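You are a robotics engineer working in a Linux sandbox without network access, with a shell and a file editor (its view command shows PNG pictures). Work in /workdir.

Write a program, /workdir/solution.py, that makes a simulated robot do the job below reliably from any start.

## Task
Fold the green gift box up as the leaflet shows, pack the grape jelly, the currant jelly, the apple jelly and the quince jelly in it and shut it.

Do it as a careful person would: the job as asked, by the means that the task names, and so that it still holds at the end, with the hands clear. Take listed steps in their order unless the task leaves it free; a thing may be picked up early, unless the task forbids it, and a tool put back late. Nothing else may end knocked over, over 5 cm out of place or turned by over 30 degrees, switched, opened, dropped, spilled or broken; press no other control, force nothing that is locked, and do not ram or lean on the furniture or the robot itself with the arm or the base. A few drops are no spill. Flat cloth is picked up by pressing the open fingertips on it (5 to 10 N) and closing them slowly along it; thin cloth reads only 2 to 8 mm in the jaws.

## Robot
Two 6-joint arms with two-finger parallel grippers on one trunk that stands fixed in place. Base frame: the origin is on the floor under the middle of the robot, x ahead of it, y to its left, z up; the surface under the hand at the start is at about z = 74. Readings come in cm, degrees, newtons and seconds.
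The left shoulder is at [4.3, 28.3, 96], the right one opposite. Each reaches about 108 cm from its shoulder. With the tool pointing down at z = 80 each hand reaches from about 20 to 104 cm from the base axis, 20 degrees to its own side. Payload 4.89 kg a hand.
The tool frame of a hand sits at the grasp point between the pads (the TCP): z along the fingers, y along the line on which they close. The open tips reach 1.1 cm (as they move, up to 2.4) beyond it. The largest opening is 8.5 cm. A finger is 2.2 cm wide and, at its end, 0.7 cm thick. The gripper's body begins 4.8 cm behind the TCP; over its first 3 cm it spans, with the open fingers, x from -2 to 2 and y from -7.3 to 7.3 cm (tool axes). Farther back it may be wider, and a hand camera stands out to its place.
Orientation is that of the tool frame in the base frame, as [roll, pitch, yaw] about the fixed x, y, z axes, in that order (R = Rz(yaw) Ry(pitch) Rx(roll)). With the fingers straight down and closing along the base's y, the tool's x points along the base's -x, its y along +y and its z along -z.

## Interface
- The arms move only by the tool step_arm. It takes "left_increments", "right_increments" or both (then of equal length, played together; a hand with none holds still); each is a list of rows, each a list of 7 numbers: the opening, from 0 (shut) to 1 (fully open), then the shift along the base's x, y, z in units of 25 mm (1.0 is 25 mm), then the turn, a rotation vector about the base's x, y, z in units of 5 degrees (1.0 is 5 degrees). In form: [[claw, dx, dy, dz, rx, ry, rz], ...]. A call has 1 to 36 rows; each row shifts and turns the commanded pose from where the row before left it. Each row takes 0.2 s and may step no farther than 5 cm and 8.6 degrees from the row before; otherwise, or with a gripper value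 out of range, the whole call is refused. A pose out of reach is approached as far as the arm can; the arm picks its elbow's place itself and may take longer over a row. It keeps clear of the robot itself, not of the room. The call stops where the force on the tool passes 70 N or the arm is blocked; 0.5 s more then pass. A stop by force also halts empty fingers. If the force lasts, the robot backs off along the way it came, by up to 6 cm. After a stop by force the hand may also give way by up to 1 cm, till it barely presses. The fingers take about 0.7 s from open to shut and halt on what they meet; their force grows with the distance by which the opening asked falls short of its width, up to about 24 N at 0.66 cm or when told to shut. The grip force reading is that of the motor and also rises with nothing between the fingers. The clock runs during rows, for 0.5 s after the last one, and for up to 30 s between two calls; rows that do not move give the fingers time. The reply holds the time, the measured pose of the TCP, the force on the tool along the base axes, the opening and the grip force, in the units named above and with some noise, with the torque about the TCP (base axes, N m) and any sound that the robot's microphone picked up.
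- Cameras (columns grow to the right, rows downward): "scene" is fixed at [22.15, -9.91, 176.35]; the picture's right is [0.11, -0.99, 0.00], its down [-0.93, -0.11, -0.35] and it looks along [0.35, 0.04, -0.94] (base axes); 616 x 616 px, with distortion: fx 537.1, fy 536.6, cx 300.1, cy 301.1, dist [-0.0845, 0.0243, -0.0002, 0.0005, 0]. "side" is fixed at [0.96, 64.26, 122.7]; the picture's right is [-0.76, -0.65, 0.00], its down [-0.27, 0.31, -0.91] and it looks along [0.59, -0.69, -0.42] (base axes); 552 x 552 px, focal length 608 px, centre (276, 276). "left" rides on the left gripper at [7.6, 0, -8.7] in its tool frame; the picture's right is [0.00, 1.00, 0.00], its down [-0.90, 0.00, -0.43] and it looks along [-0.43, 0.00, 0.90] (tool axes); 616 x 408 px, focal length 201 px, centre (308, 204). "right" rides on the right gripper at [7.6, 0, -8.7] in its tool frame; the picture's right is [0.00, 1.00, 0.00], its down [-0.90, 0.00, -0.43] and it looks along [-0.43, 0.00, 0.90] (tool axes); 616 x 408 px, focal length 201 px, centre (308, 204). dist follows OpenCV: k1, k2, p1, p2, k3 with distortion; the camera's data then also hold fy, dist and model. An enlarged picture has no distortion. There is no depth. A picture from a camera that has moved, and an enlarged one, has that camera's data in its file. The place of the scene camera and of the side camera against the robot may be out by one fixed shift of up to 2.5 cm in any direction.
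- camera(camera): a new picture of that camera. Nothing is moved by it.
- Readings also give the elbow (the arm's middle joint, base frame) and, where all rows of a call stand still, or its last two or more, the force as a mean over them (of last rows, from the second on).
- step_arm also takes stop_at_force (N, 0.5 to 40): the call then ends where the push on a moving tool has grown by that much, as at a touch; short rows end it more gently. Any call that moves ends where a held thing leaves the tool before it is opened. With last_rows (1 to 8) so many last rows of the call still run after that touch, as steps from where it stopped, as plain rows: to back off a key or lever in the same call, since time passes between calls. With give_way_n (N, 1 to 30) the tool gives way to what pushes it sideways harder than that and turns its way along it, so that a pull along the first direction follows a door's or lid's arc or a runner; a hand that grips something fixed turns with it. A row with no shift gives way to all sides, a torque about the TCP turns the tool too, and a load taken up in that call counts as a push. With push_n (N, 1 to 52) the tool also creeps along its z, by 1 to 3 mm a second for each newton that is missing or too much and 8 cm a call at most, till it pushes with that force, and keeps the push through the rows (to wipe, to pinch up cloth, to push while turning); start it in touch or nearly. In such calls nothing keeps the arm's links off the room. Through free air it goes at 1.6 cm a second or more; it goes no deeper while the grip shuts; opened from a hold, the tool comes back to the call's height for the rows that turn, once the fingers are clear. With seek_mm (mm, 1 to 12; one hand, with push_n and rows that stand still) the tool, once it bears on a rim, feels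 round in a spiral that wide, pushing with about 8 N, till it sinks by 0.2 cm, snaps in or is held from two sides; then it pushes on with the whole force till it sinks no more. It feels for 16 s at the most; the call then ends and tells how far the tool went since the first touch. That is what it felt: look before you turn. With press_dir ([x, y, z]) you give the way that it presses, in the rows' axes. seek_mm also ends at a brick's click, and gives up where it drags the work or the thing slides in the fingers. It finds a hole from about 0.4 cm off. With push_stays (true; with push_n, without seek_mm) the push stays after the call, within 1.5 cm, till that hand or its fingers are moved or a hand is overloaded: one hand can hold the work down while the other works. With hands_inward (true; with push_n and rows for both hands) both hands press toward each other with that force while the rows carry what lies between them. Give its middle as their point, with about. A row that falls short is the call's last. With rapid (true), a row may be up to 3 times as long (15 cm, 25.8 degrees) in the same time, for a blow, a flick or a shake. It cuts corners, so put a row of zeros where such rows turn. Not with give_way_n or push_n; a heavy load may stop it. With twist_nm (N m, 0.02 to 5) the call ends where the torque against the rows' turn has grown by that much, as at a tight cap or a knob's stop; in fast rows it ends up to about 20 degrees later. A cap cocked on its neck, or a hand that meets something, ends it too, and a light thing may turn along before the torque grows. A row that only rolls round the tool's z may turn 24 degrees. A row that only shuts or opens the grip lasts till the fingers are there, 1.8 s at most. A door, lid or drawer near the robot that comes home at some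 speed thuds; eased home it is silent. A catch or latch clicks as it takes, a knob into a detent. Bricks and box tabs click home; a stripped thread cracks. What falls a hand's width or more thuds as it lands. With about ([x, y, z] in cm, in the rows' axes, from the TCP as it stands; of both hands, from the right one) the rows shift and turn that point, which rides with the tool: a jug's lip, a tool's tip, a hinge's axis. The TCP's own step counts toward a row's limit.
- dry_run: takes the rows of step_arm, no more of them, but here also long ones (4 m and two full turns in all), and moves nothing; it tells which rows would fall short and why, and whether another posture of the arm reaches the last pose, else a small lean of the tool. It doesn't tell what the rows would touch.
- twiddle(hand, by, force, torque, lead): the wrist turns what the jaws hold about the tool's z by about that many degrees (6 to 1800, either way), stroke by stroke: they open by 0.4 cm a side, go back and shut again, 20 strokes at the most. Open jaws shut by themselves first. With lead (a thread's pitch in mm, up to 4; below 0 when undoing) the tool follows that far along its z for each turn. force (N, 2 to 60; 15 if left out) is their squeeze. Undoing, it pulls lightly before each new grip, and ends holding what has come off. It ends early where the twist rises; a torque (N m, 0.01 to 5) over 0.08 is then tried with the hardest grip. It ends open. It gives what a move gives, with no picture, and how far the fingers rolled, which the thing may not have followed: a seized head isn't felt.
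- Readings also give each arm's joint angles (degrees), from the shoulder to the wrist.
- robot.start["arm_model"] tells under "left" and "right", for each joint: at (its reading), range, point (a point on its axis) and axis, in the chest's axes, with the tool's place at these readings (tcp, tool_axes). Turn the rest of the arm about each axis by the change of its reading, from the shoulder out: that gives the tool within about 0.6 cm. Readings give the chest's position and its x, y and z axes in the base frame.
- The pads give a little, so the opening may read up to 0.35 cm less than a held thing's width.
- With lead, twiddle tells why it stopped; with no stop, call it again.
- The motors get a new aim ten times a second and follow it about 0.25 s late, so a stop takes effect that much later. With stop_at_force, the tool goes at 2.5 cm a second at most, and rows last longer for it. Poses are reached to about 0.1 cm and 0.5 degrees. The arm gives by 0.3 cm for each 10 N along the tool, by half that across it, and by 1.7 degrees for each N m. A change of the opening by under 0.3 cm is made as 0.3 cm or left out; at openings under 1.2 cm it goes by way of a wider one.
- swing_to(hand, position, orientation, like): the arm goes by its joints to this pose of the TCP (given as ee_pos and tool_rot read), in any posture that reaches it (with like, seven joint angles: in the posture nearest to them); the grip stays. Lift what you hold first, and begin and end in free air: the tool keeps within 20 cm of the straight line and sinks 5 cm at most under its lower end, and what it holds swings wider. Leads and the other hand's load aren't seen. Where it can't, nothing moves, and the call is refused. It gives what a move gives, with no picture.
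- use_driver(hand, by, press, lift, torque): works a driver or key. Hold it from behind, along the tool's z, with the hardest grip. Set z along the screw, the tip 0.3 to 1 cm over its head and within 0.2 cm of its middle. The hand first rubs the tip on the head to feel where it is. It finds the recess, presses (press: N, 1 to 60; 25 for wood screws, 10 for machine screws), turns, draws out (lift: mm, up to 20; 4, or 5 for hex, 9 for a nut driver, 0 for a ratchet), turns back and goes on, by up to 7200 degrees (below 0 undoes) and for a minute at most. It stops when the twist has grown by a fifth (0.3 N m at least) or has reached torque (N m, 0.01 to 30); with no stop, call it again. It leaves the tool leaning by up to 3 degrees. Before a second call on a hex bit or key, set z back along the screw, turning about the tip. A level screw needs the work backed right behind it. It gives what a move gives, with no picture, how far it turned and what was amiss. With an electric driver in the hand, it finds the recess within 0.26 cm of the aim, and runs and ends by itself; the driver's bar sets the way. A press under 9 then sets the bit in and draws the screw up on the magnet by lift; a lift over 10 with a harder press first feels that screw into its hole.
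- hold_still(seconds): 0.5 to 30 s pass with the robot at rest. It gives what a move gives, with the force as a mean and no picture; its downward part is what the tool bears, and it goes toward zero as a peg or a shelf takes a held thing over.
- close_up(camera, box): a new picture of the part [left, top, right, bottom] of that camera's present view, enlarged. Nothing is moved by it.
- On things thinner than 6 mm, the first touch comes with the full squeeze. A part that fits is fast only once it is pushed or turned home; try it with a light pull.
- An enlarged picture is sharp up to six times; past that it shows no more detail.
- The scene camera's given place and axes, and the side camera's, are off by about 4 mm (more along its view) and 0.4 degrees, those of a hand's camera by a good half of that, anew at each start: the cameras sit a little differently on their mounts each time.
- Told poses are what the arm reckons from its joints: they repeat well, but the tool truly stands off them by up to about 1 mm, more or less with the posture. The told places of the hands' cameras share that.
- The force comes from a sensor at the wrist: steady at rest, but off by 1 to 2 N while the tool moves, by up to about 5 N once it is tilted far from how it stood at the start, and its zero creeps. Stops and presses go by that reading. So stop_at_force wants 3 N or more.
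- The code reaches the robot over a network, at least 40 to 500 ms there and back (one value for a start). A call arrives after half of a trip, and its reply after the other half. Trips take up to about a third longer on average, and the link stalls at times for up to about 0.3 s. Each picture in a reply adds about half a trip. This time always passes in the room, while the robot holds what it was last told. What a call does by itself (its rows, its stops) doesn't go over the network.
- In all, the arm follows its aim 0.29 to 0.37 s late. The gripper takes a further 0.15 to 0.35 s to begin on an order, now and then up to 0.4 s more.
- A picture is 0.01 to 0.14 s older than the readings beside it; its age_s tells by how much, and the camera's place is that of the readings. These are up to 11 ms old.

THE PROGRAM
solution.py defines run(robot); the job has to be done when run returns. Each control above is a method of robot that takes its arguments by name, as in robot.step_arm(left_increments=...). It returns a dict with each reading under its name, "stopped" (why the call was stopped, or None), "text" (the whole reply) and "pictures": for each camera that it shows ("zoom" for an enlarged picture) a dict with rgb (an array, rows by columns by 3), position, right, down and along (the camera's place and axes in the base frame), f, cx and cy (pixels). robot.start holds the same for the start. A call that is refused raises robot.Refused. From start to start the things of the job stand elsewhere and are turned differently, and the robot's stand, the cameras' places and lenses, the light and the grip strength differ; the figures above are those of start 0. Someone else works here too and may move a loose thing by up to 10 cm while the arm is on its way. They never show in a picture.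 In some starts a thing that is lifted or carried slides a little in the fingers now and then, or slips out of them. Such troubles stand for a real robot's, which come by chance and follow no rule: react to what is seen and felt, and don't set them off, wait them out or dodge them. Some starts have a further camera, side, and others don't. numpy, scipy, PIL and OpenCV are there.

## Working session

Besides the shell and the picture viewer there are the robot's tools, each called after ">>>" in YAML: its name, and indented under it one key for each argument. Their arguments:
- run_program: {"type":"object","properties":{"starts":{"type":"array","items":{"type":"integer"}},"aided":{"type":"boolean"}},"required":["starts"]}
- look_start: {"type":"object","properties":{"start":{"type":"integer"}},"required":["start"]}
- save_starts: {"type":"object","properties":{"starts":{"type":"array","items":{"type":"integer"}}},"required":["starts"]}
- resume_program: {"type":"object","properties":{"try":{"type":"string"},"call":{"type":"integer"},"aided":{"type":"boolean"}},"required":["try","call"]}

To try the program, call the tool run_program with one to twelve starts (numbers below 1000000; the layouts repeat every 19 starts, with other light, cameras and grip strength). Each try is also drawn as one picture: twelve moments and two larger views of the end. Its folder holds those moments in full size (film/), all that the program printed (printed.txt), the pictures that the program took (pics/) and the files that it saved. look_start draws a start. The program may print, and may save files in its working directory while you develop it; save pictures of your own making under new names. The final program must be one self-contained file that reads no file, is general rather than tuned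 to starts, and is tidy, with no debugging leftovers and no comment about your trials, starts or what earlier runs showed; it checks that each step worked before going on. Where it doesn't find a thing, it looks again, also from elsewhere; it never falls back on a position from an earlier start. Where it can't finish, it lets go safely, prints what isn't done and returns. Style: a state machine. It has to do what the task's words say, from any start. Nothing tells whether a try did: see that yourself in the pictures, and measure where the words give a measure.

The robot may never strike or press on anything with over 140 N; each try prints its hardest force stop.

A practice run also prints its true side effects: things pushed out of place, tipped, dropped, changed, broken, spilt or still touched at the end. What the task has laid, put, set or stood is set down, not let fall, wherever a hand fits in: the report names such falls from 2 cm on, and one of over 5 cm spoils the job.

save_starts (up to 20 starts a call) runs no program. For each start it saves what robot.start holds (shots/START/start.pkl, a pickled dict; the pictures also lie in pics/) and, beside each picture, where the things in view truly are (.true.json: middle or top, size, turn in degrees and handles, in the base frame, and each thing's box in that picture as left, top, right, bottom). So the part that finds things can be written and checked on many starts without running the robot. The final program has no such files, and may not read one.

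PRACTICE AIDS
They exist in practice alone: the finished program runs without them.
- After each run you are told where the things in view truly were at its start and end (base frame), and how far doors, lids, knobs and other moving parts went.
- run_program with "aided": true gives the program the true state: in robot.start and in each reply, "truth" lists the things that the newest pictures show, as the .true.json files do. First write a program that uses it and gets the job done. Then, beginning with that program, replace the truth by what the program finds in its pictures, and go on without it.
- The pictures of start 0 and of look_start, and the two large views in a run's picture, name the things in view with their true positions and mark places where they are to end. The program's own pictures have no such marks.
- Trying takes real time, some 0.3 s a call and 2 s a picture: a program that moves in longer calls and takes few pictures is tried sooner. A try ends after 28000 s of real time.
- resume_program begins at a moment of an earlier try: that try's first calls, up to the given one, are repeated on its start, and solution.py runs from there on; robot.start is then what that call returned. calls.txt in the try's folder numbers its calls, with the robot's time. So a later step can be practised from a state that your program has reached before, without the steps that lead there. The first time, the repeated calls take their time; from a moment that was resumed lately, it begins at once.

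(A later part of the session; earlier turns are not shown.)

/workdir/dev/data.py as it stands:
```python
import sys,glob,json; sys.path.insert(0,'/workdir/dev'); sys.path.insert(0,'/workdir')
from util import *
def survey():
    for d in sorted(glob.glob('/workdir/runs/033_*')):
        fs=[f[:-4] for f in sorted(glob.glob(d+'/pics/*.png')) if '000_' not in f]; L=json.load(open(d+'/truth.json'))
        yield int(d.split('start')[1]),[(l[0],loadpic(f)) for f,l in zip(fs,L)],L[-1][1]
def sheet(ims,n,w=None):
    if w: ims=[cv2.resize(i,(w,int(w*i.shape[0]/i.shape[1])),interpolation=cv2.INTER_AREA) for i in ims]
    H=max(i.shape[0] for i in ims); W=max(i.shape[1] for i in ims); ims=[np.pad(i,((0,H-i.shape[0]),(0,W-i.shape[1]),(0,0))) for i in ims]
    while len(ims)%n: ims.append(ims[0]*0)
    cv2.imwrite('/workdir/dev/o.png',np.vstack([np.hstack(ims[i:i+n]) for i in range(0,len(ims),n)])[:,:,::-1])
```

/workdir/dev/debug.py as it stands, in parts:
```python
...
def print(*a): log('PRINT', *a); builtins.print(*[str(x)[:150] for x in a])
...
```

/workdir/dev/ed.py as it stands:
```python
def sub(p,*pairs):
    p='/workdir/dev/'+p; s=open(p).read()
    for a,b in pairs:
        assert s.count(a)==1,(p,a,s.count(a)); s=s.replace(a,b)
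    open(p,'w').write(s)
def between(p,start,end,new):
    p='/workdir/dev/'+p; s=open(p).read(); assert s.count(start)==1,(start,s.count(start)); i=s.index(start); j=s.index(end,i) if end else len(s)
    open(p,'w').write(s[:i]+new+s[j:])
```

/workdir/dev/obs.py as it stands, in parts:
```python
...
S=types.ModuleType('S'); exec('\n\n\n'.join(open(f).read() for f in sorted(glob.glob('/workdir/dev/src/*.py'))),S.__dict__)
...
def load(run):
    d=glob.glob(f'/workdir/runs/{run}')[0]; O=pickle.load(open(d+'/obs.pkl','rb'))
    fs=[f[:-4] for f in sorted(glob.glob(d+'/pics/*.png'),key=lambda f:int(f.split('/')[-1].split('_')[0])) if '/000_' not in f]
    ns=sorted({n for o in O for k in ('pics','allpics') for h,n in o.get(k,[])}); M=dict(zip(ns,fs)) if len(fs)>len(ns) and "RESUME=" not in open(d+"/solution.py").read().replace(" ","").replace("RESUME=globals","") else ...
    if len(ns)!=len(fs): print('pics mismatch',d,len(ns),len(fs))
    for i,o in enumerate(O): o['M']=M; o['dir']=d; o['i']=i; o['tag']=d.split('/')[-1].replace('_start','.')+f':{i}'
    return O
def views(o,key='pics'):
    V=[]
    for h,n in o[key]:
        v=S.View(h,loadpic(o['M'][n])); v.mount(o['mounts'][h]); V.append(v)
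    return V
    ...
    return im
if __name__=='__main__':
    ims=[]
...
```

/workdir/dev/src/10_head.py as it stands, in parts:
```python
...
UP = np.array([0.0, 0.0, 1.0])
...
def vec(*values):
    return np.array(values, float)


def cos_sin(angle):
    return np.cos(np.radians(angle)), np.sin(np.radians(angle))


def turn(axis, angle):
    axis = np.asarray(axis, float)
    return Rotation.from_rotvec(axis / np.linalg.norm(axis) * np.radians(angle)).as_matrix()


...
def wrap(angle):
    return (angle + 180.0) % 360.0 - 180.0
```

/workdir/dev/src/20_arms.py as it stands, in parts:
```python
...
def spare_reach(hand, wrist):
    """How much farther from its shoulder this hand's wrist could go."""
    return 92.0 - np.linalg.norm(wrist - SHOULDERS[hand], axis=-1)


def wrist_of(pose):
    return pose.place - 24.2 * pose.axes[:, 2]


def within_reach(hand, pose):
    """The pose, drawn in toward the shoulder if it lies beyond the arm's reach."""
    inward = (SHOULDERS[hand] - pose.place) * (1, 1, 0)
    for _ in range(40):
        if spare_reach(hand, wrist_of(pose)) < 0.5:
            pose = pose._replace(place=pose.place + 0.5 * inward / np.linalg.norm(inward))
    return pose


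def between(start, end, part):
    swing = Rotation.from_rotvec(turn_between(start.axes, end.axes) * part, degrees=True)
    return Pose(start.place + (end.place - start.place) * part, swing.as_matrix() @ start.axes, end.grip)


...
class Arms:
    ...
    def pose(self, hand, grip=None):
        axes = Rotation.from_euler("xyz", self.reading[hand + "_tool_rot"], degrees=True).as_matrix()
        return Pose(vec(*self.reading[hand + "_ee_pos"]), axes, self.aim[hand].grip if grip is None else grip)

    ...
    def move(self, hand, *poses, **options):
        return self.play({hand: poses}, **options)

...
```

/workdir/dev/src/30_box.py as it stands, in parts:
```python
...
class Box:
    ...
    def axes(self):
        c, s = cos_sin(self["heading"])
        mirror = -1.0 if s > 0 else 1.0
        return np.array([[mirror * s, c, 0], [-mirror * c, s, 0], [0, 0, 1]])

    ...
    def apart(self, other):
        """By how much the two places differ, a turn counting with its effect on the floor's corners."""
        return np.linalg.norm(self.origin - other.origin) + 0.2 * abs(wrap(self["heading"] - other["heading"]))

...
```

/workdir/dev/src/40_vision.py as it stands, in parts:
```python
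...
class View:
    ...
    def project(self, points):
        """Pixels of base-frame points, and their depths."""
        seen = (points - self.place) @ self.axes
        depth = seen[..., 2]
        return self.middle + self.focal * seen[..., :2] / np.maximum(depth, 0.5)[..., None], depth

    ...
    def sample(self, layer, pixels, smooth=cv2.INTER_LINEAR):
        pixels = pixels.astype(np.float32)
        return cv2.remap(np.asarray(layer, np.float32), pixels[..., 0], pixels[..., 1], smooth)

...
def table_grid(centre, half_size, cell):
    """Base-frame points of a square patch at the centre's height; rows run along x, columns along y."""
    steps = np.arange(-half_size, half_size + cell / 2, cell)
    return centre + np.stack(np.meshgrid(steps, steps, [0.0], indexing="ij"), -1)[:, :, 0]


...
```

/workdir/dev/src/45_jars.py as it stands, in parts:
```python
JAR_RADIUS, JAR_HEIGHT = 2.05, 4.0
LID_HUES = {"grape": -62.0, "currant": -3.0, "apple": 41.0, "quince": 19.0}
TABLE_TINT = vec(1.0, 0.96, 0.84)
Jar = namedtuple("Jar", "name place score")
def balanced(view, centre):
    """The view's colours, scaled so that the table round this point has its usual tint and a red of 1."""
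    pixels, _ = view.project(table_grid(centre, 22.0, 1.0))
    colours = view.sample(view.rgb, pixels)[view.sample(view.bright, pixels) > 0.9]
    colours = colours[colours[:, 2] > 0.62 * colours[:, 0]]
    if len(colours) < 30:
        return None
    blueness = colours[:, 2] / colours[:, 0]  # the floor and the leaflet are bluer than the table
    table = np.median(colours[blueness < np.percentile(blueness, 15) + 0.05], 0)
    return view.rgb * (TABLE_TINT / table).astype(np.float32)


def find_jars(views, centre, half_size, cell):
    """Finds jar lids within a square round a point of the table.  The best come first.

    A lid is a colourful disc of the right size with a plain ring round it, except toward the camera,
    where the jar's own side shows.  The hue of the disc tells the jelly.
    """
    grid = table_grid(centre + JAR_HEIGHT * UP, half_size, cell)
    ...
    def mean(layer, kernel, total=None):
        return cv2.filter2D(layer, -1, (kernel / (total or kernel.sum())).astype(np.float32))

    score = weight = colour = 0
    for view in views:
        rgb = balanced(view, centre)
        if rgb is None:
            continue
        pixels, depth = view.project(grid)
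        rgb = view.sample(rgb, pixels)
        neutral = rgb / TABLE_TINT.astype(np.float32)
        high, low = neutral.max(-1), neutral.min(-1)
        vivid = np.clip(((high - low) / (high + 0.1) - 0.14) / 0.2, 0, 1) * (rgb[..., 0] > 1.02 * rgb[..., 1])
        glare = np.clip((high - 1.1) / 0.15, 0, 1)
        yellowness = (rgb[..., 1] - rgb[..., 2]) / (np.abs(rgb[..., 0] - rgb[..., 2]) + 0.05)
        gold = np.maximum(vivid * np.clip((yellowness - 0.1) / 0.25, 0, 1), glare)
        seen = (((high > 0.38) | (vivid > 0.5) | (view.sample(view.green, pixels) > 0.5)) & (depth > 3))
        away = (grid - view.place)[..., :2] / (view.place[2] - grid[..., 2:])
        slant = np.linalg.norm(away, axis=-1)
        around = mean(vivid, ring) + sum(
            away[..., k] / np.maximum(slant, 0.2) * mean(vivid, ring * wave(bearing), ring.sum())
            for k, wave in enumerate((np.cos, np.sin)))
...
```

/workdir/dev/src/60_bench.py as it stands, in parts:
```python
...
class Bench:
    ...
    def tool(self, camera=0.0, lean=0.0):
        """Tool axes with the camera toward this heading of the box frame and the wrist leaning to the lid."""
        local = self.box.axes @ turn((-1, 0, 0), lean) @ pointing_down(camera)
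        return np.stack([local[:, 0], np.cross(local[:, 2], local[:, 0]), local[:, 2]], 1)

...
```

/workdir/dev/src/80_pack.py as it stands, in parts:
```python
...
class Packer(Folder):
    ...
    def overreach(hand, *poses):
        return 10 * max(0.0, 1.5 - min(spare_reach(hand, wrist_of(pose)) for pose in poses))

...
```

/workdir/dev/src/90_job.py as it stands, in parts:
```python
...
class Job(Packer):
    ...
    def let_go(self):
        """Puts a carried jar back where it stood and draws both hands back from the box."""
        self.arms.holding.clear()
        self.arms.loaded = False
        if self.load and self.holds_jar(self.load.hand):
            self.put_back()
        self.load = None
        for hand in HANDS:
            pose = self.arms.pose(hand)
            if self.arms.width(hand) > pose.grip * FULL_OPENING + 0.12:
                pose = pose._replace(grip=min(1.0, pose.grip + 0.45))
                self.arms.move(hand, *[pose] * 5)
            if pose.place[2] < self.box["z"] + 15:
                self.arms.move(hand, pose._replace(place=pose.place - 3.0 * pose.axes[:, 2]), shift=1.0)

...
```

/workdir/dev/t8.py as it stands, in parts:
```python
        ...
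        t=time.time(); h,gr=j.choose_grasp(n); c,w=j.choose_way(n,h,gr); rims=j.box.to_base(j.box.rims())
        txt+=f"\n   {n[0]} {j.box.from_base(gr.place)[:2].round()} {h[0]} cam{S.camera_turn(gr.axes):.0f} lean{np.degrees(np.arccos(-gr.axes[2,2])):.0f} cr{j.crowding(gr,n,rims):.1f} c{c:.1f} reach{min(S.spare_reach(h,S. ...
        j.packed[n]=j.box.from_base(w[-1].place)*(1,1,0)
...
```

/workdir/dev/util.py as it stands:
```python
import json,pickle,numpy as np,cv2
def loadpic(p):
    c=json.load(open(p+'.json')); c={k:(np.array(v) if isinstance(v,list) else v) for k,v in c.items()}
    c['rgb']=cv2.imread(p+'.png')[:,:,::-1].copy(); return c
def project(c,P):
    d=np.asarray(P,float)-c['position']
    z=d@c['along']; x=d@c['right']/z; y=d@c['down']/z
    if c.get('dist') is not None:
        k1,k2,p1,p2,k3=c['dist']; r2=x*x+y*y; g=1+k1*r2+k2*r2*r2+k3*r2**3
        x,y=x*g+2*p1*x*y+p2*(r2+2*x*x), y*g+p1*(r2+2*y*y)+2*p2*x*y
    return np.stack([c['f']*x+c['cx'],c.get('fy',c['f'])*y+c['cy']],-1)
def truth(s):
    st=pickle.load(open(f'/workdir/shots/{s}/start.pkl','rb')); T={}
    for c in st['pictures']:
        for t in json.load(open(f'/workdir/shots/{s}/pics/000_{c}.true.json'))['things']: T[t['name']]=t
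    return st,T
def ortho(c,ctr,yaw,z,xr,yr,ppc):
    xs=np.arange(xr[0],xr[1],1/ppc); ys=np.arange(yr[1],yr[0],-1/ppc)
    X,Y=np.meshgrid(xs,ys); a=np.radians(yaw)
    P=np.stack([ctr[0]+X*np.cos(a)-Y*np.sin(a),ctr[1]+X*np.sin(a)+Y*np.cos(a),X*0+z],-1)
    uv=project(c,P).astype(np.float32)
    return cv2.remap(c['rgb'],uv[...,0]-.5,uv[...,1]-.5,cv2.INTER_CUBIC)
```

View /workdir/dev/o.png

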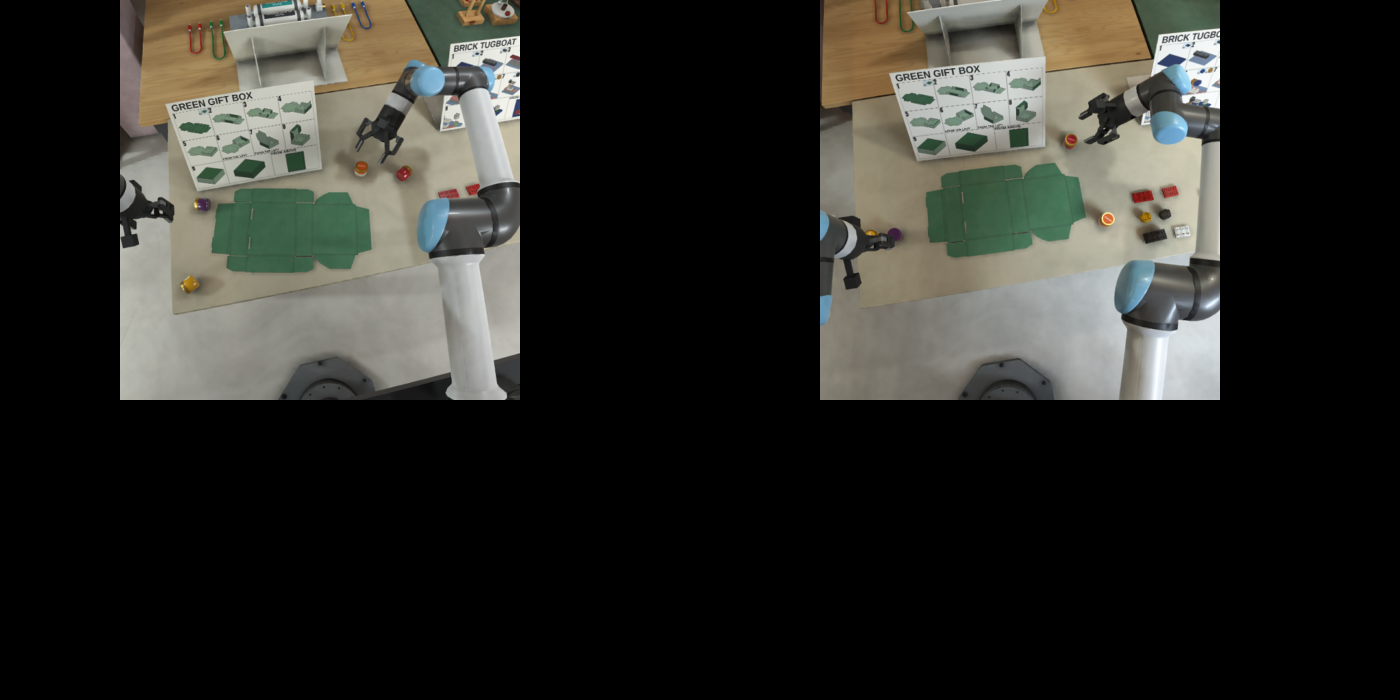

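```bash
cd /workdir
python - <<'E'
import sys; sys.path.insert(0,'dev')
from ed import *
between('src/20_arms.py','def wrist_of(','def within_reach(','''def reach_margin(hand, pose):
    """The same for a pose of the tool.  A leaning tool shortens the arm's last link."""
    return spare_reach(hand, pose.place - 24.2 * pose.axes[:, 2]) - 10.0 * (1 + pose.axes[2, 2])


''')
sub('src/20_arms.py',('spare_reach(hand, wrist_of(pose)) < 0.5','reach_margin(hand, pose) < 0.5'))
sub('src/80_pack.py',('spare_reach(hand, wrist_of(pose)) for','reach_margin(hand, pose) for'))
sub('src/90_job.py',('''                self.arms.move(hand, pose._replace(place=pose.place - 3.0 * pose.axes[:, 2]), shift=1.0)''','''                backed = pose._replace(place=pose.place - 3.0 * pose.axes[:, 2])
                self.arms.move(hand, within_reach(hand, backed), shift=1.0)'''))
E
sed -i 's/S.spare_reach(h,S.wrist_of(p))/S.reach_margin(h,p)/' dev/t8.py
cat > dev/t9.py <<'E'
from obs import *
ims=[]
for r in ('038_start77','038_start78','038_start88'):
    O=[o for o in load(r) if 'lay' in o]
    seen=set()
    for o in O:
        k=(o['lay'],o['cap']=='down')
        if k in seen: continue
        seen.add(k)
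        v=views(o)[-1]; t=o['T'][o['lay']+' jelly']
        g=S.table_grid(S.vec(*t['centre'][:2],76),4,0.04); px,d=v.project(g); rgb=S.balanced(v,o['place'])
        ims.append(np.clip(v.sample(rgb,px)[::-1,::-1]*170,0,255).astype(np.uint8).copy())
print(len(ims)); sheet(ims,6)
E
python dev/t9.py
```

```text
18
```

View /workdir/dev/o.png

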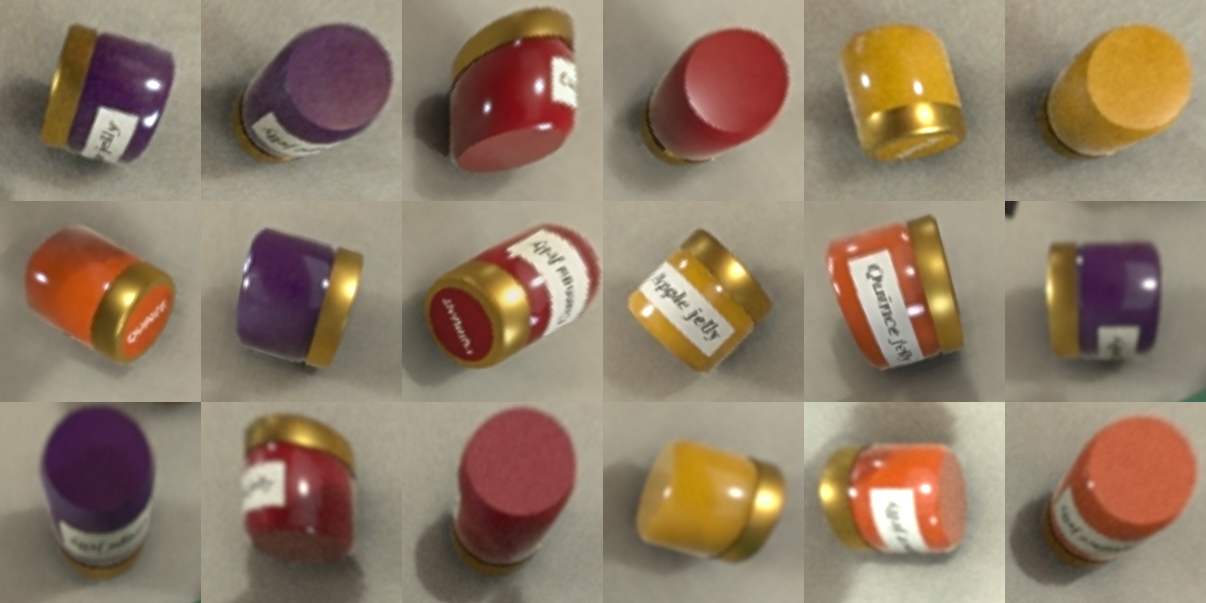

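```bash
cd /workdir && cat > dev/t9.py <<'E'
from obs import *
from collections import defaultdict
D=defaultdict(list)
for r in ('038_start77','038_start78','038_start88','038_start81','038_start83'):
    for o in load(r):
        if 'lay' not in o or o['cap']=='down': continue
        v=views(o)[-1]; t=o['T'][o['lay']+' jelly']; rgb=S.balanced(v,o['place'])
        if rgb is None: continue
        a=S.vec(*S.cos_sin(o['cap']),0); b=np.cross(S.UP,a); c=S.vec(*t['centre'])
        for tag,zs in (('body',(-1.5,-1,-.5,0,.4)),('cap',(1.25,1.5,1.7))):
            for z in zs:
                n=np.array([np.cos(p)*b+np.sin(p)*S.UP for p in np.radians(np.arange(0,360,8))]); P=c+z*a+2.0*n
                d=v.place-P; d/=np.linalg.norm(d,axis=1)[:,None]; P=P[(d*n).sum(1)>0.5]
                px,_=v.project(P[None]); D[o['lay'],tag].append(v.sample(rgb,px)[0])
import cv2
im=np.full((600,1200,3),255,np.uint8)
for k,x in sorted(D.items()):
    x=np.vstack(x); h=cv2.cvtColor(x[None].astype(np.float32),cv2.COLOR_RGB2HSV)[0]; m=(h[:,1]>0.35)&(h[:,2]>0.15); h=h[m]; h[:,0]=S.wrap(h[:,0])
    print(k,round(m.mean(),2),*[np.percentile(h[:,i],(5,25,50,75,95)) for i in range(3)])
    if k[0]=='apple':
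        col=(255,0,0) if k[1]=='cap' else (0,0,255)
        for H,s,v in h: cv2.circle(im,(int((H-25)*20),int(600-s*580)),1,col,-1); cv2.circle(im,(600+int(v*350),int(600-s*580)),1,col,-1)
from PIL import Image; Image.fromarray(im).save('/workdir/dev/o.png')
E
python dev/t9.py
```

```text
('apple', 'body') 0.83 [37.17 38.95 40.24 41.69 43.18] [0.56 0.72 0.81 0.86 0.94] [0.78 0.93 1.05 1.14 1.25]
('apple', 'cap') 0.98 [36.48 38.39 39.98 42.23 46.74] [0.51 0.63 0.69 0.72 0.77] [0.52 0.64 0.72 0.94 1.52]
('currant', 'body') 0.72 [-2.95 -1.54 -0.2   1.59  7.56] [0.47 0.61 0.68 0.74 0.83] [0.51 0.63 0.75 0.82 0.91]
('currant', 'cap') 0.97 [35.77 38.   39.48 40.77 44.45] [0.51 0.63 0.67 0.7  0.74] [0.57 0.65 0.78 0.91 1.28]
('grape', 'body') 0.51 [-74.37 -68.72 -64.48 -60.81 -52.28] [0.36 0.41 0.46 0.52 0.61] [0.36 0.4  0.43 0.46 0.51]
('grape', 'cap') 0.97 [36.35 38.87 40.52 41.71 44.08] [0.49 0.63 0.68 0.71 0.77] [0.57 0.64 0.7  0.82 1.38]
('quince', 'body') 0.71 [14.65 16.53 17.84 18.97 20.68] [0.54 0.69 0.77 0.83 0.9 ] [0.68 0.83 0.95 1.08 1.3 ]
('quince', 'cap') 0.99 [27.89 38.6  39.97 41.69 44.76] [0.49 0.61 0.66 0.71 0.81] [0.57 0.7  0.77 0.91 1.3 ]
```

View /workdir/dev/o.png

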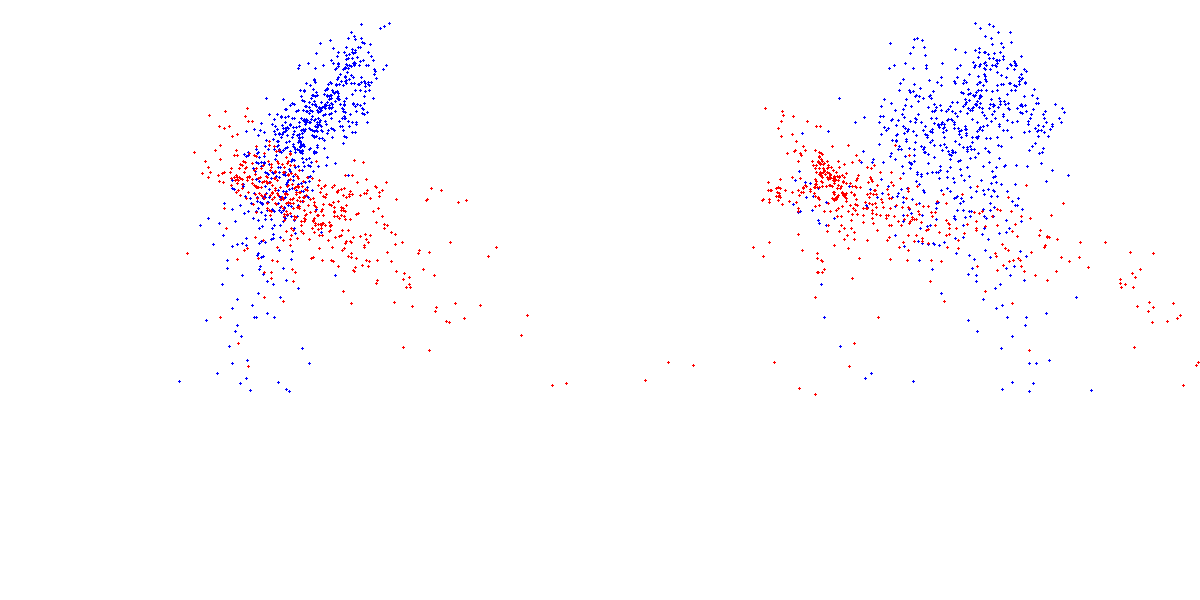

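```bash
cd /workdir && cat > dev/src/47_fallen.py <<'E'
# A jar that has fallen may rest any way up.  `cap` points from its bottom to its cap.
Posture = namedtuple("Posture", "place cap score")
JELLY, LABELLED, CAP = range(3)


def jar_surface():
    """Points on a jar round its middle, with their normals (scaled by their areas) and the parts that they lie on."""
    points, normals, parts = [], [], []
    for angle in range(0, 360, 15):
        out = vec(*cos_sin(angle), 0)
        for height in np.arange(0.25, JAR_HEIGHT, 0.5):
            points.append(JAR_RADIUS * out + (height - JAR_HEIGHT / 2) * UP)
            normals.append(JAR_RADIUS * out)
            parts.append(CAP if height > 3.0 else LABELLED if 0.6 < height < 2.4 else JELLY)
        for radius in (0.3, 0.8, 1.3, 1.8):
            for end, part in ((-1, JELLY), (1, CAP if radius > 1.55 else LABELLED)):
                points.append(radius * out + end * JAR_HEIGHT / 2 * UP)
                normals.append(radius * end * UP)
                parts.append(part)
    return np.array(points), np.array(normals), np.array(parts)


def jar_colours(rgb, name):
    """How well each pixel suits each part of this jar."""
    hue, saturation, value = cv2.split(cv2.cvtColor(rgb, cv2.COLOR_RGB2HSV))

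    def near(wanted, tolerance):
        return vividness(rgb) * np.clip(2 - np.abs(wrap(hue - wanted)) / tolerance, 0, 1)

    golden = near(GOLD_HUE, 8.0)
    metallic = np.clip((1.02 - saturation - 0.25 * value) / 0.1, 0, 1)  # apple jelly has the same hue, but richer
    jelly = near(LID_HUES[name], 25.0 if name == "grape" else 7.0) * (1 - 0.4 * golden * metallic)
    white = np.clip((rgb[..., 2] - 0.85) / 0.1, 0, 1)
    return np.stack([jelly, np.maximum(jelly, 0.8 * white), golden * (0.6 + 0.4 * metallic)], -1)


def find_patches(views, centre, half_size, name):
    """The places where there is a patch of this jelly's colour of about a jar's size.  The best come first."""
    cell = 0.25
    grid = table_grid(centre + JAR_RADIUS * UP, half_size, cell)
    radius = np.linalg.norm(table_grid(vec(0, 0, 0), 4.5, cell), axis=-1)
    disc, ring = (mask / mask.sum() for mask in (radius < 1.8, (radius > 3.3) & (radius < 4.5)))
    score, weight = np.zeros(grid.shape[:2]), 0.1
    for view in views:
        rgb = balanced(view, centre)
        if rgb is None:
            continue
        pixels, depth = view.project(grid)
        slant = np.linalg.norm((grid - view.place)[..., :2], axis=-1) / (view.place[2] - grid[..., 2])
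        seen = (view.sample(np.maximum(rgb.max(-1), view.green), pixels) > 0.25) & (depth > 3)
        trust = (cv2.filter2D(seen.astype(np.float32), -1, disc) > 0.9) / (1 + slant ** 2) ** 2
        jelly = view.sample(jar_colours(rgb, name)[..., JELLY], pixels)
        score, weight = score + trust * cv2.filter2D(jelly, -1, disc - 2 * ring), weight + trust
    score /= weight
    peaks = np.argwhere((score == ndimage.maximum_filter(score, int(4 / cell))) & (score > 0.15))
    return [Jar(name, grid[i, j] - JAR_RADIUS * UP, float(score[i, j]))
            for i, j in sorted(peaks, key=lambda peak: -score[tuple(peak)])]


def fit_posture(view, place, name):
    """The place near this one and the posture in which the jar best explains the view."""
    points, normals, parts = jar_surface()
    colours = jar_colours(balanced(view, place), name)
    turns = [np.eye(3), turn((0, 1, 0), 180), *(turn(UP, angle) @ turn((0, 1, 0), 90) for angle in range(0, 360, 10))]
    middles = table_grid(place + JAR_RADIUS * UP, 1.6, 0.2).reshape(-1, 1, 3)
    toward = view.place - place - JAR_RADIUS * UP
    options = []
    for axes in turns:
        sight = toward - points @ axes.T
        areas = (normals @ axes.T * sight).sum(1) / np.linalg.norm(sight, axis=1) ** 3
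        shown = np.flatnonzero(areas > 0)
        pixels, _ = view.project(middles + points[shown] @ axes.T)
        match = view.sample(colours, pixels)[:, np.arange(len(shown)), parts[shown]]
        gain = (match - 0.4) @ areas[shown]
        score = match[gain.argmax()] @ areas[shown] / areas[shown].sum()
        options.append((gain.max(), Posture(middles[gain.argmax(), 0] - JAR_RADIUS * UP, axes[:, 2], score)))
    return max(options, key=lambda option: option[0])[1]
E
python - <<'E'
import sys; sys.path.insert(0,'dev')
from ed import *
sub('src/45_jars.py',('TABLE_TINT = vec(1.0, 0.96, 0.84)','GOLD_HUE = 40.0\nTABLE_TINT = vec(1.0, 0.96, 0.84).astype(np.float32)'),
('''    return view.rgb * (TABLE_TINT / table).astype(np.float32)
''','''    return view.rgb * (TABLE_TINT / table)


def vividness(rgb):
    """How far balanced colours stand out from the table's, the card's green apart."""
    neutral = rgb / TABLE_TINT
    high, low = neutral.max(-1), neutral.min(-1)
    return np.clip(((high - low) / (high + 0.1) - 0.14) / 0.2, 0, 1) * (rgb[..., 0] > 1.02 * rgb[..., 1])
'''),
('''        neutral = rgb / TABLE_TINT.astype(np.float32)
        high, low = neutral.max(-1), neutral.min(-1)
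        vivid = np.clip(((high - low) / (high + 0.1) - 0.14) / 0.2, 0, 1) * (rgb[..., 0] > 1.02 * rgb[..., 1])
''','''        high, vivid = (rgb / TABLE_TINT).max(-1), vividness(rgb)
'''))
E
cat > dev/t11.py <<'E'
"""posture fit on recorded hovers"""
from obs import *
from multiprocessing import Pool
def one(d):
    txt=d[-10:].replace('_start','.')+' '
    for o in load(d.split('/')[-1]):
        if 'over' in o:
            V=views(o,'allpics')[-6:]
            for n in S.JELLIES:
                t=S.vec(*o['T'][n+' jelly']['centre'][:2])
                for W in (V[:2],V[:4]):
                    P=S.find_patches(W,S.vec(72,-5,74),55.0,n); txt+=f'\n      {n[0]}: '*(len(W)==2)+' '.join(f"{'' if np.linalg.norm(p.place[:2]-t)<1.5 else '!'}{p.score:.2f}" for p in P[:4])+' | '
            continue
        n=o.get('lay') or o.get('jar')
        if not n: continue
        v=views(o)[-1]; t=o['T'][n+' jelly']; c=S.vec(*t['centre'][:2])
        cap=o.get('cap','up' if t['tilt']<10 else t['yaw']+90)
        true=S.UP if cap=='up' else -S.UP if cap=='down' else S.vec(*S.cos_sin(cap),0)
        P=S.find_patches([v],o['place'],13.0,n)
        R=[S.fit_posture(v,p.place,n) for p in P[:3]]
        if not R: txt+=f'{n[0]}:NONE '; continue
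        r=max(R,key=lambda r:r.score); e=np.linalg.norm(r.place[:2]-c); a=np.degrees(np.arccos(np.clip(r.cap@true,-1,1)))
        txt+=f"{n[0]}{'U' if cap=='up' else 'D' if cap=='down' else 'L'}{r.score*100:.0f}"+(f'(e{e:.1f},{a:.0f})' if e>0.45 or a>12 else '')+''.join(f'/{q.score*100:.0f}' for q in R if np.linalg.norm(q.place[:2]-c)>2 and q.score>0.5)+' '
    return txt
if __name__=='__main__':
    with Pool(2) as p: print('\n'.join(p.map(one,sorted(sum([glob.glob('/workdir/runs/'+a) for a in sys.argv[1:]],[])))))
E
time python dev/t11.py '038*' '037*'
```

```text
37.58 gU63 gU42(e1.3,90) cU77 cU70 aU74 aU56(e1.9,0) qU81 qU59 
37.60 gU75 gU63 cU76 cU74 aU81 aU73 qU83 qU72 
37.62 gU71 gU60 cU77/66 cU66 aU79 aU67(e0.7,90) qU82 qU68 
37.64 gU64 gU49(e1.4,90) cU76 cU54(e1.6,90) aU78 aU65 qU87 qU62 
37.66 gU74 gU58 cU82 cU59 aU76 aU72 qU91 qU69 
37.68 gU74 gU43(e1.9,90) cU77 cU53(e1.1,90) aU80 aL78 aL81 aL85 qU91 qU77 
37.69 
37.70 gU76 gU59 cU73 cU62 aU81 aU73 qU88 qU75 
37.71 gU72 gU50(e1.5,90) cU81 cU55(e0.9,90) aU79 aU72 qU88 qU76 
37.72 gU72 gU69 cU78/67 cU75 cU66 aU78 aU73 qU83 qU75 
37.73 gU72 gU60 cU79 cU69 aU78 aU75 qU82 qU73 
37.75 gU73 gU69 cU76 cU69 aU76 aU71 qU78 qU69 
38.77 gU66 gL74(e0.5,5) gL81 gL71 gD46(e2.1,90) gD76 cU78 cL70 cL72 cL77 cD69(e2.1,90)/69 cD78 aU75 aL83 aL83 aL82 aD78(e0.1,180) aD81 qU83 qL89 qL87 qL92 
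      g: 0.69 | 0.78 | 
      c: !0.64 0.16 | !0.64 0.59 | 
      a: 0.79 !0.58 | 0.86 !0.58 !0.19 !0.15 | 
      q: 0.75 | 0.85 | 
38.78 gU73 gL81 gL65 gL70 cU75 cL72 cL79 cL66 aU77 aL76 aL75 aL67 qU79 qL82 qL86 qL85 
      g: 0.37 | 0.57 | 
      c: !0.67 !0.63 !0.17 | !0.62 !0.58 0.17 | 
      a: !0.52 0.39 !0.21 !0.19 | !0.56 0.44 !0.21 !0.19 | 
      q: 0.49 !0.23 | 0.55 !0.17 | 
38.81 gU75 gL63 gL77 gL76 cU80/67 cL76/62 cL75/69 cL72/58 aU80 aL87 aL87 aL88 qU82 
38.83 gU76 gL76 gL74 gL86 gD53(e2.1,90)/53 gD71 cU79 cU79 
38.88 gU68 gL73 gL54 gL69 gD66(e1.9,90) gD29(e0.1,90) cU76 cL66 cL87 cL60 cD72(e1.8,90) cD70 aU76 aL80 aL85 aL83 qU83 qL87 qL78 qL82 qD75 qD84 
      g: 0.73 | 0.78 | 
      c: 0.69 !0.62 | 0.80 !0.57 | 
      a: 0.54 !0.46 | 0.70 !0.42 | 
      q: !0.32 | 0.78 | 
real	0m33.628s
user	0m51.325s
sys	0m1.938s
```

```bash
cd /workdir && sed -i 's/JAR_RADIUS \* UP, 1.6, 0.2)/JAR_RADIUS * UP, 3.0, 0.2)/' dev/src/47_fallen.py && time python dev/t11.py '038*' '037*' | grep -v "^      " | grep "(" ; cat > dev/t9.py <<'E'
from obs import *
ims=[]
for r,n,k in (('037_start58','grape',1),('037_start58','apple',1),('037_start64','currant',1),('038_start77','grape',4),('038_start77','currant',4),('038_start88','grape',5)):
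    o=[o for o in load(r) if (o.get('lay') or o.get('jar'))==n][k]
    v=views(o)[-1]; t=o['T'][n+' jelly']
    g=S.table_grid(S.vec(*t['centre'][:2],76),6,0.06); px,d=v.project(g); rgb=S.balanced(v,o['place'])
    ims.append((np.clip(v.sample(rgb,px)[::-1,::-1]*170,0,255).astype(np.uint8).copy(),(v.sample(S.jar_colours(rgb,n),px)[::-1,::-1]*255).astype(np.uint8).copy()))
sheet([i[0] for i in ims]+[i[1] for i in ims],6)
E
python dev/t9.py
```

```text
37.58 gU63 gU42(e1.3,90) cU77 cU70 aU74 aU56(e1.9,0) qU81 qU59 
37.62 gU71 gU60 cU77/66 cU66 aU79 aU67(e0.7,90) qU82 qU68 
37.64 gU64 gU49(e1.4,90) cU76 cU54(e1.6,90) aU78 aU65 qU87 qU62 
37.68 gU74 gU43(e1.9,90) cU77 cU53(e1.1,90) aU80 aL78 aL81 aL85 qU91 qU77 
37.71 gU72 gU50(e1.5,90) cU81 cU55(e0.9,90) aU79 aU72 qU88 qU76 
38.77 gU66 gL74(e0.5,5) gL81 gL71 gD46(e2.1,90) gD76 cU78 cL70 cL72 cL77 cD69(e2.1,90)/69 cD78 aU75 aL83 aL83 aL82 aD78(e0.1,180) aD81 qU83 qL89 qL87 qL92 
38.83 gU76 gL76 gL74 gL86 gD53(e2.1,90)/53 gD71 cU79 cU79 
38.88 gU68 gL73 gL54 gL69 gD66(e1.9,90) gD29(e0.1,90) cU76 cL66 cL87 cL60 cD72(e1.8,90) cD70 aU76 aL80 aL85 aL83 qU83 qL87 qL78 qL82 qD75 qD84 
real	0m58.915s
user	1m28.361s
sys	0m5.393s
```

View /workdir/dev/o.png

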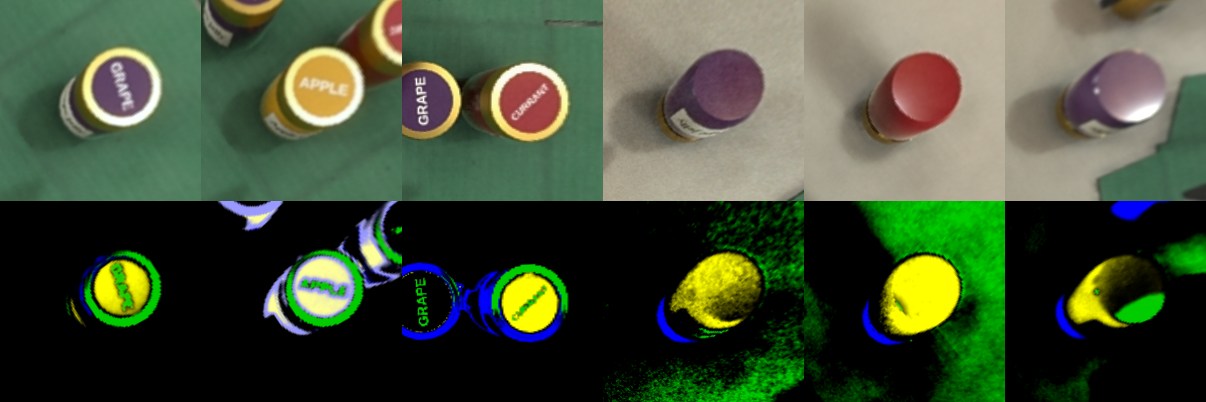

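```bash
cd /workdir && python - <<'E'
import sys; sys.path.insert(0,'dev')
from ed import *
between('src/47_fallen.py','def jar_colours(','def find_patches(','''def jar_colours(rgb, name):
    """How well each pixel suits each part of this jar."""
    hue, saturation, value = cv2.split(cv2.cvtColor(rgb, cv2.COLOR_RGB2HSV))
    vivid = np.minimum(1.6 * vividness(rgb), 1)

    def near(wanted, tolerance):
        return vivid * np.clip(2 - np.abs(wrap(hue - wanted)) / tolerance, 0, 1)

    golden = near(GOLD_HUE, 9.0)
    metallic = np.clip((1.02 - saturation - 0.25 * value) / 0.1, 0, 1)  # apple jelly has the same hue, but richer
    jelly = near(LID_HUES[name], 25.0 if name == "grape" else 7.0) * (1 - 0.4 * golden * metallic)
    white = np.clip((0.1 - saturation) / 0.03, 0, 1) * (value > 0.5)
    glare = np.clip((value - 1.25) / 0.15, 0, 1) * (saturation < 0.6)
    return np.stack([jelly, np.maximum(jelly, 0.8 * white), np.maximum(golden * (0.6 + 0.4 * metallic), glare)], -1)


''')
sub('src/47_fallen.py',('JAR_RADIUS * UP, 3.0, 0.2)','JAR_RADIUS * UP, 2.0, 0.2)'))
E
time python dev/t11.py '038*' '037*' ; python dev/t9.py
```

```text
pics mismatch /workdir/runs/037_start69 66 74
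37.58 gU66 gU63 cU77 cU72 aU76 aU68 qU81 qU77 
37.60 gU76 gU75 cU77 cU76 aU81 aU76 qU85 qU74 
37.62 gU73 gU75 cU78/66 cU74 aU79 aU75 qU82 qU73 
37.64 gU73 gU68 cU77 cU68 aU78 aU74 qU87 qU74 
37.66 gU76 gU73 cU82 cU74 aU77 aU76 qU90 qU74 
37.68 gU76 gU69 cU78 cU74 aU81 aL81 aL81 aL85 qU91 qU76 
37.69 
37.70 gU77 gU73 cU73 cU68 aU81 aU74 qU89 qU77 
37.71 gU74 gU71 cU78 cU76 aU79 aU70 qU88 qU74 
37.72 gU75 gU73 cU81/67 cU80 cU69 aU77 aU70 qU83 qU76 
37.73 gU75 gU73 cU79 cU75 aU78 aU72 qU80 qU73 
37.75 gU75 gU70 cU77 cU71 aU76 aU70 qU79 qU71 
38.77 gU70 gL77(e0.5,5) gL80 gL75 gD57 gD77 cU76 cL69 cL71 cL77 cD67 cD78 aU74 aL86 aL86 aL83 aD79(e0.1,180) aD82 qU80 qL91 qL92 qL95 
      g: 0.71 | 0.81 | 
      c: !0.64 0.19 | !0.64 0.60 | 
      a: 0.79 !0.59 | 0.86 !0.59 !0.20 | 
      q: 0.75 | 0.86 | 
38.78 gU75 gL87 gL72 gL79 cU75 cL65 cL73 cL63(e0.2,20) aU76 aL63 aL67 aL62 qU83 qL85 qL86 qL85 
      g: 0.45 | 0.64 | 
      c: !0.67 !0.63 !0.17 | !0.62 !0.58 0.17 | 
      a: !0.53 0.40 !0.21 !0.20 | !0.57 0.45 !0.22 !0.20 | 
      q: 0.51 !0.22 | 0.57 !0.17 | 
38.81 gU78 gL76 gL82 gL80 cU79/67 cL76/62 cL74/69 cL72/59 aU80 aL85 aL86 aL85 qU79 
38.83 gU81 gL74 gL75 gL86 gD60 gD76 cU80 cU80 
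38.88 gU73 gL78 gL62 gL73(e0.6,0) gD69(e2.0,90)/69 gD40(e0.1,90) cU76 cL60 cL79 cL56 cD73(e0.5,0) cD71 aU78 aL82 aL87 aL84 qU83 qL83 qL80 qL78 qD78 qD85 
      g: 0.76 | 0.80 | 
      c: 0.73 !0.62 | 0.82 !0.57 | 
      a: 0.53 !0.46 | 0.70 !0.43 | 
      q: !0.31 | 0.78 | 
real	0m32.637s
user	0m49.636s
sys	0m1.637s
```

```bash
cd /workdir && python - <<'E'
import sys; sys.path.insert(0,'dev')
from ed import *
sub('src/47_fallen.py',('''        jelly = view.sample(jar_colours(rgb, name)[..., JELLY], pixels)
        score, weight = score + trust * cv2.filter2D(jelly, -1, disc - 2 * ring), weight + trust
''','''        colours = view.sample(jar_colours(rgb, name), pixels)
        jelly, jar, around = (np.abs(cv2.filter2D(layer, -1, kernel)) for layer, kernel in (
            (colours[..., JELLY], disc), (colours.max(-1), disc), (colours[..., JELLY], ring)))
        score, weight = score + trust * (np.sqrt(jelly * jar) - 2 * around), weight + trust
'''),('(score > 0.15))','(score > 0.25))'),
('''        score = match[gain.argmax()] @ areas[shown] / areas[shown].sum()
        options.append((gain.max(), Posture(middles[gain.argmax(), 0] - JAR_RADIUS * UP, axes[:, 2], score)))
''','''        best, on_cap = gain.argmax(), parts[shown] == CAP
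        shares = [match[best] @ (areas[shown] * part) / (areas[shown] @ part + 1e-9) for part in (on_cap, ~on_cap)]
        options.append((gain[best], Posture(middles[best, 0] - JAR_RADIUS * UP, axes[:, 2], np.sqrt(np.prod(shares)))))
    global MARGIN; MARGIN = options[0][0] / max(o[0] for o in options[1:])
'''))
s=open('dev/t11.py').read()
s=s.replace("R=[S.fit_posture(v,p.place,n) for p in P[:3]]","P=P[:3]+[j for j in S.find_jars([v],o['place'],13.0,0.1) if j.name==n]; R=[(S.fit_posture(v,p.place,n),S.MARGIN) for p in P]; M={id(r):m for r,m in R}; R=[r for r,m in R]")
s=s.replace("{r.score*100:.0f}\"+(f'(e","{r.score*100:.0f}:{M[id(r)]*10:.0f}\"+(f'(e").replace("q.score>0.5","q.score>0.35")
open('dev/t11.py','w').write(s)
E
time python dev/t11.py '038*' '037*'
```

```text
37.58 gU73:36 gU69:44 cU82:33 cU77:23 aU78:12 aU71:18 qU84:22 qU81:18/40 
37.60 gU80:28 gU79:32 cU83:35 cU81:30 aU84:12 aU78:13 qU87:23 qU79:20/40 
37.62 gU81:29 gU79:31 cU84:31 cU79:28 aU83:13 aU78:12 qU86:22 qU78:21 
37.64 gU78:40 gU73:45 cU82:33 cU73:26 aU82:12 aU77:14 qU91:24 qU77:21/38 
37.66 gU82:30 gU76:38 cU85:29 cU76:28 aU81:12 aU78:12 qU91:24 qU79:19 
37.68 gU81:30 gU72:25 cU83:32 cU78:25 aU83:12 aL86:7 aL84:8 aL85:7 qU94:22 qU80:17 
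37.69 
37.70 gU82:21 gU78:29 cU78:29 cU74:27 aU84:12 aU80:13 qU92:23 qU81:20 
37.71 gU80:29 gU75:26 cU83:28 cU79:25 aU81:12 aU71:10 qU89:24 qU78:14 
37.72 gU78:30 gU76:23 cU83:33 cU82:30 cU77:23 aU78:10 aU72:10 qU86:22 qU81:16 
37.73 gU81:28 gU78:32 cU84:28 cU80:32 aU79:11 aU74:11 qU84:19 qU78:14 
37.75 gU80:28 gU74:22 cU83:34 cU72:20 aU80:12 aU74:11 qU82:25 qU75:21 
38.77 gU76:31 gL83:1 gL85:2 gL79:4 gD68:-3 gD70:3 cU82:38/40 cL78:0 cL79:4 cL83:4 cD67:0 cD77:3 aU76:11 aL88:9 aL87:9 aL84:9 aD80:10(e0.0,180) aD57:9 qU82:23 qL92:5 qL93:4 qL95:5 
      g: 0.71 | 0.81 | 
      c: !0.64 0.34 | 0.67 !0.64 | 
      a: 0.79 !0.63 | 0.87 !0.63 !0.28 | 
      q: 0.75 | 0.87 | 
38.78 gU79:29 gL90:1 gL74:0 gL85:4 cU81:34 cL68:2 cL79:-1 cL67:-1(e0.2,20) aU80:12 aL71:7 aL73:8 aL70:6 qU85:25 qL88:1/42 qL89:3/47 qL83:4 
      g: 0.52 | 0.69 | 
      c: !0.67 !0.63 0.28 | !0.62 !0.58 0.31 | 
      a: !0.62 0.49 !0.30 !0.29 | !0.66 0.56 !0.31 !0.29 | 
      q: 0.57 !0.37 | 0.65 !0.32 | 
38.81 gU80:27 gL83:3 gL83:2 gL81:2 cU81:30 cL83:3 cL81:1 cL78:4 aU82:11 aL86:9 aL88:9 aL87:9 qU82:20 
38.83 gU86:30 gL79:2 gL82:3 gL90:1 gD71:-0 gD33:3 cU85:30 cU83:30 
38.88 gU79:29 gL84:3 gL70:1 gL76:1(e0.6,0) gD56:1(e2.0,90)/56 gD35:-315(e0.1,90) cU81:33 cL69:-1 cL83:3 cL68:-4 cD51:2(e0.5,0) cD57:2 aU81:13 aL85:8 aL90:10 aL88:8 qU87:22 qL86:4 qL82:3 qL83:4 qD75:1 qD50:4 
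      g: 0.76 | 0.80 | 
      c: 0.73 !0.62 | 0.82 !0.57 | 
      a: 0.62 !0.55 | 0.76 !0.51 | 
      q: !0.31 | 0.78 | 
real	0m53.606s
user	1m24.844s
sys	0m2.223s
```

```bash
cd /workdir && cat > dev/t9.py <<'E'
from obs import *
data=[]
for d in sorted(glob.glob('/workdir/runs/03[78]*')):
    if '69' in d: continue
    for o in load(d.split('/')[-1]):
        if (o.get('lay') or o.get('jar'))=='apple':
            t=o['T']['apple jelly']; cap=o.get('cap','up' if t['tilt']<10 else t['yaw']+90)
            data.append((views(o)[-1],S.vec(*t['centre'][:2],74.1),cap))
src=open('/workdir/dev/src/47_fallen.py').read().replace('2.0, 0.2)','1.4, 0.2)')
for w,th,base in ((0.4,1.02,0.4),(0.7,1.02,0.4),(0.7,0.98,0.4),(0.7,0.94,0.4),(1.0,0.98,0.3),(0.7,0.98,0.25)):
    m=dict(S.__dict__); exec(src.replace('1 - 0.4 * golden',f'1 - {w} * golden').replace('(0.6 + 0.4 * metallic)',f'({1-w} + {w} * metallic)').replace('(1.02 - sat',f'({th} - sat').replace('match - 0.4',f'match - {base}'),m)
    U=[];L=[];D=[];bad=0;sc=[]
    for v,p,cap in data:
        r=m['fit_posture'](v,p,'apple'); (U if cap=='up' else D if cap=='down' else L).append(m['MARGIN']); sc.append(r.score)
        true=S.UP if cap=='up' else -S.UP if cap=='down' else S.vec(*S.cos_sin(cap),0); bad+=r.cap@true<0.95
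    print(w,th,base,'U',np.sort(U)[:4],'L',np.sort(L)[-4:],'D',np.array(D),'bad',bad,np.sort(sc)[:3])
E
python dev/t9.py
```

```text
0.4 1.02 0.4 U [1.08 1.08 1.1  1.11] L [0.91 0.92 0.92 1.  ] D [1.07 0.93] bad 2 [0.25 0.67 0.71]
0.7 1.02 0.4 U [1.02 1.09 1.09 1.1 ] L [0.88 0.89 1.02 1.05] D [0.98 0.82] bad 4 [0.45 0.63 0.65]
0.7 0.98 0.4 U [0.81 0.91 0.92 0.93] L [0.88 0.93 0.96 0.96] D [0.81 0.72] bad 8 [0.15 0.24 0.55]
0.7 0.94 0.4 U [0.68 0.71 0.73 0.74] L [0.9  0.91 0.91 0.94] D [0.63 0.68] bad 22 [0.   0.01 0.02]
1.0 0.98 0.3 U [0.68 0.81 0.82 0.87] L [0.94 0.95 0.99 1.08] D [0.71 0.74] bad 11 [0.4  0.4  0.41]
0.7 0.98 0.25 U [0.87 0.95 0.95 0.96] L [0.92 0.94 0.96 0.96] D [0.87 0.8 ] bad 6 [0.43 0.46 0.57]
```

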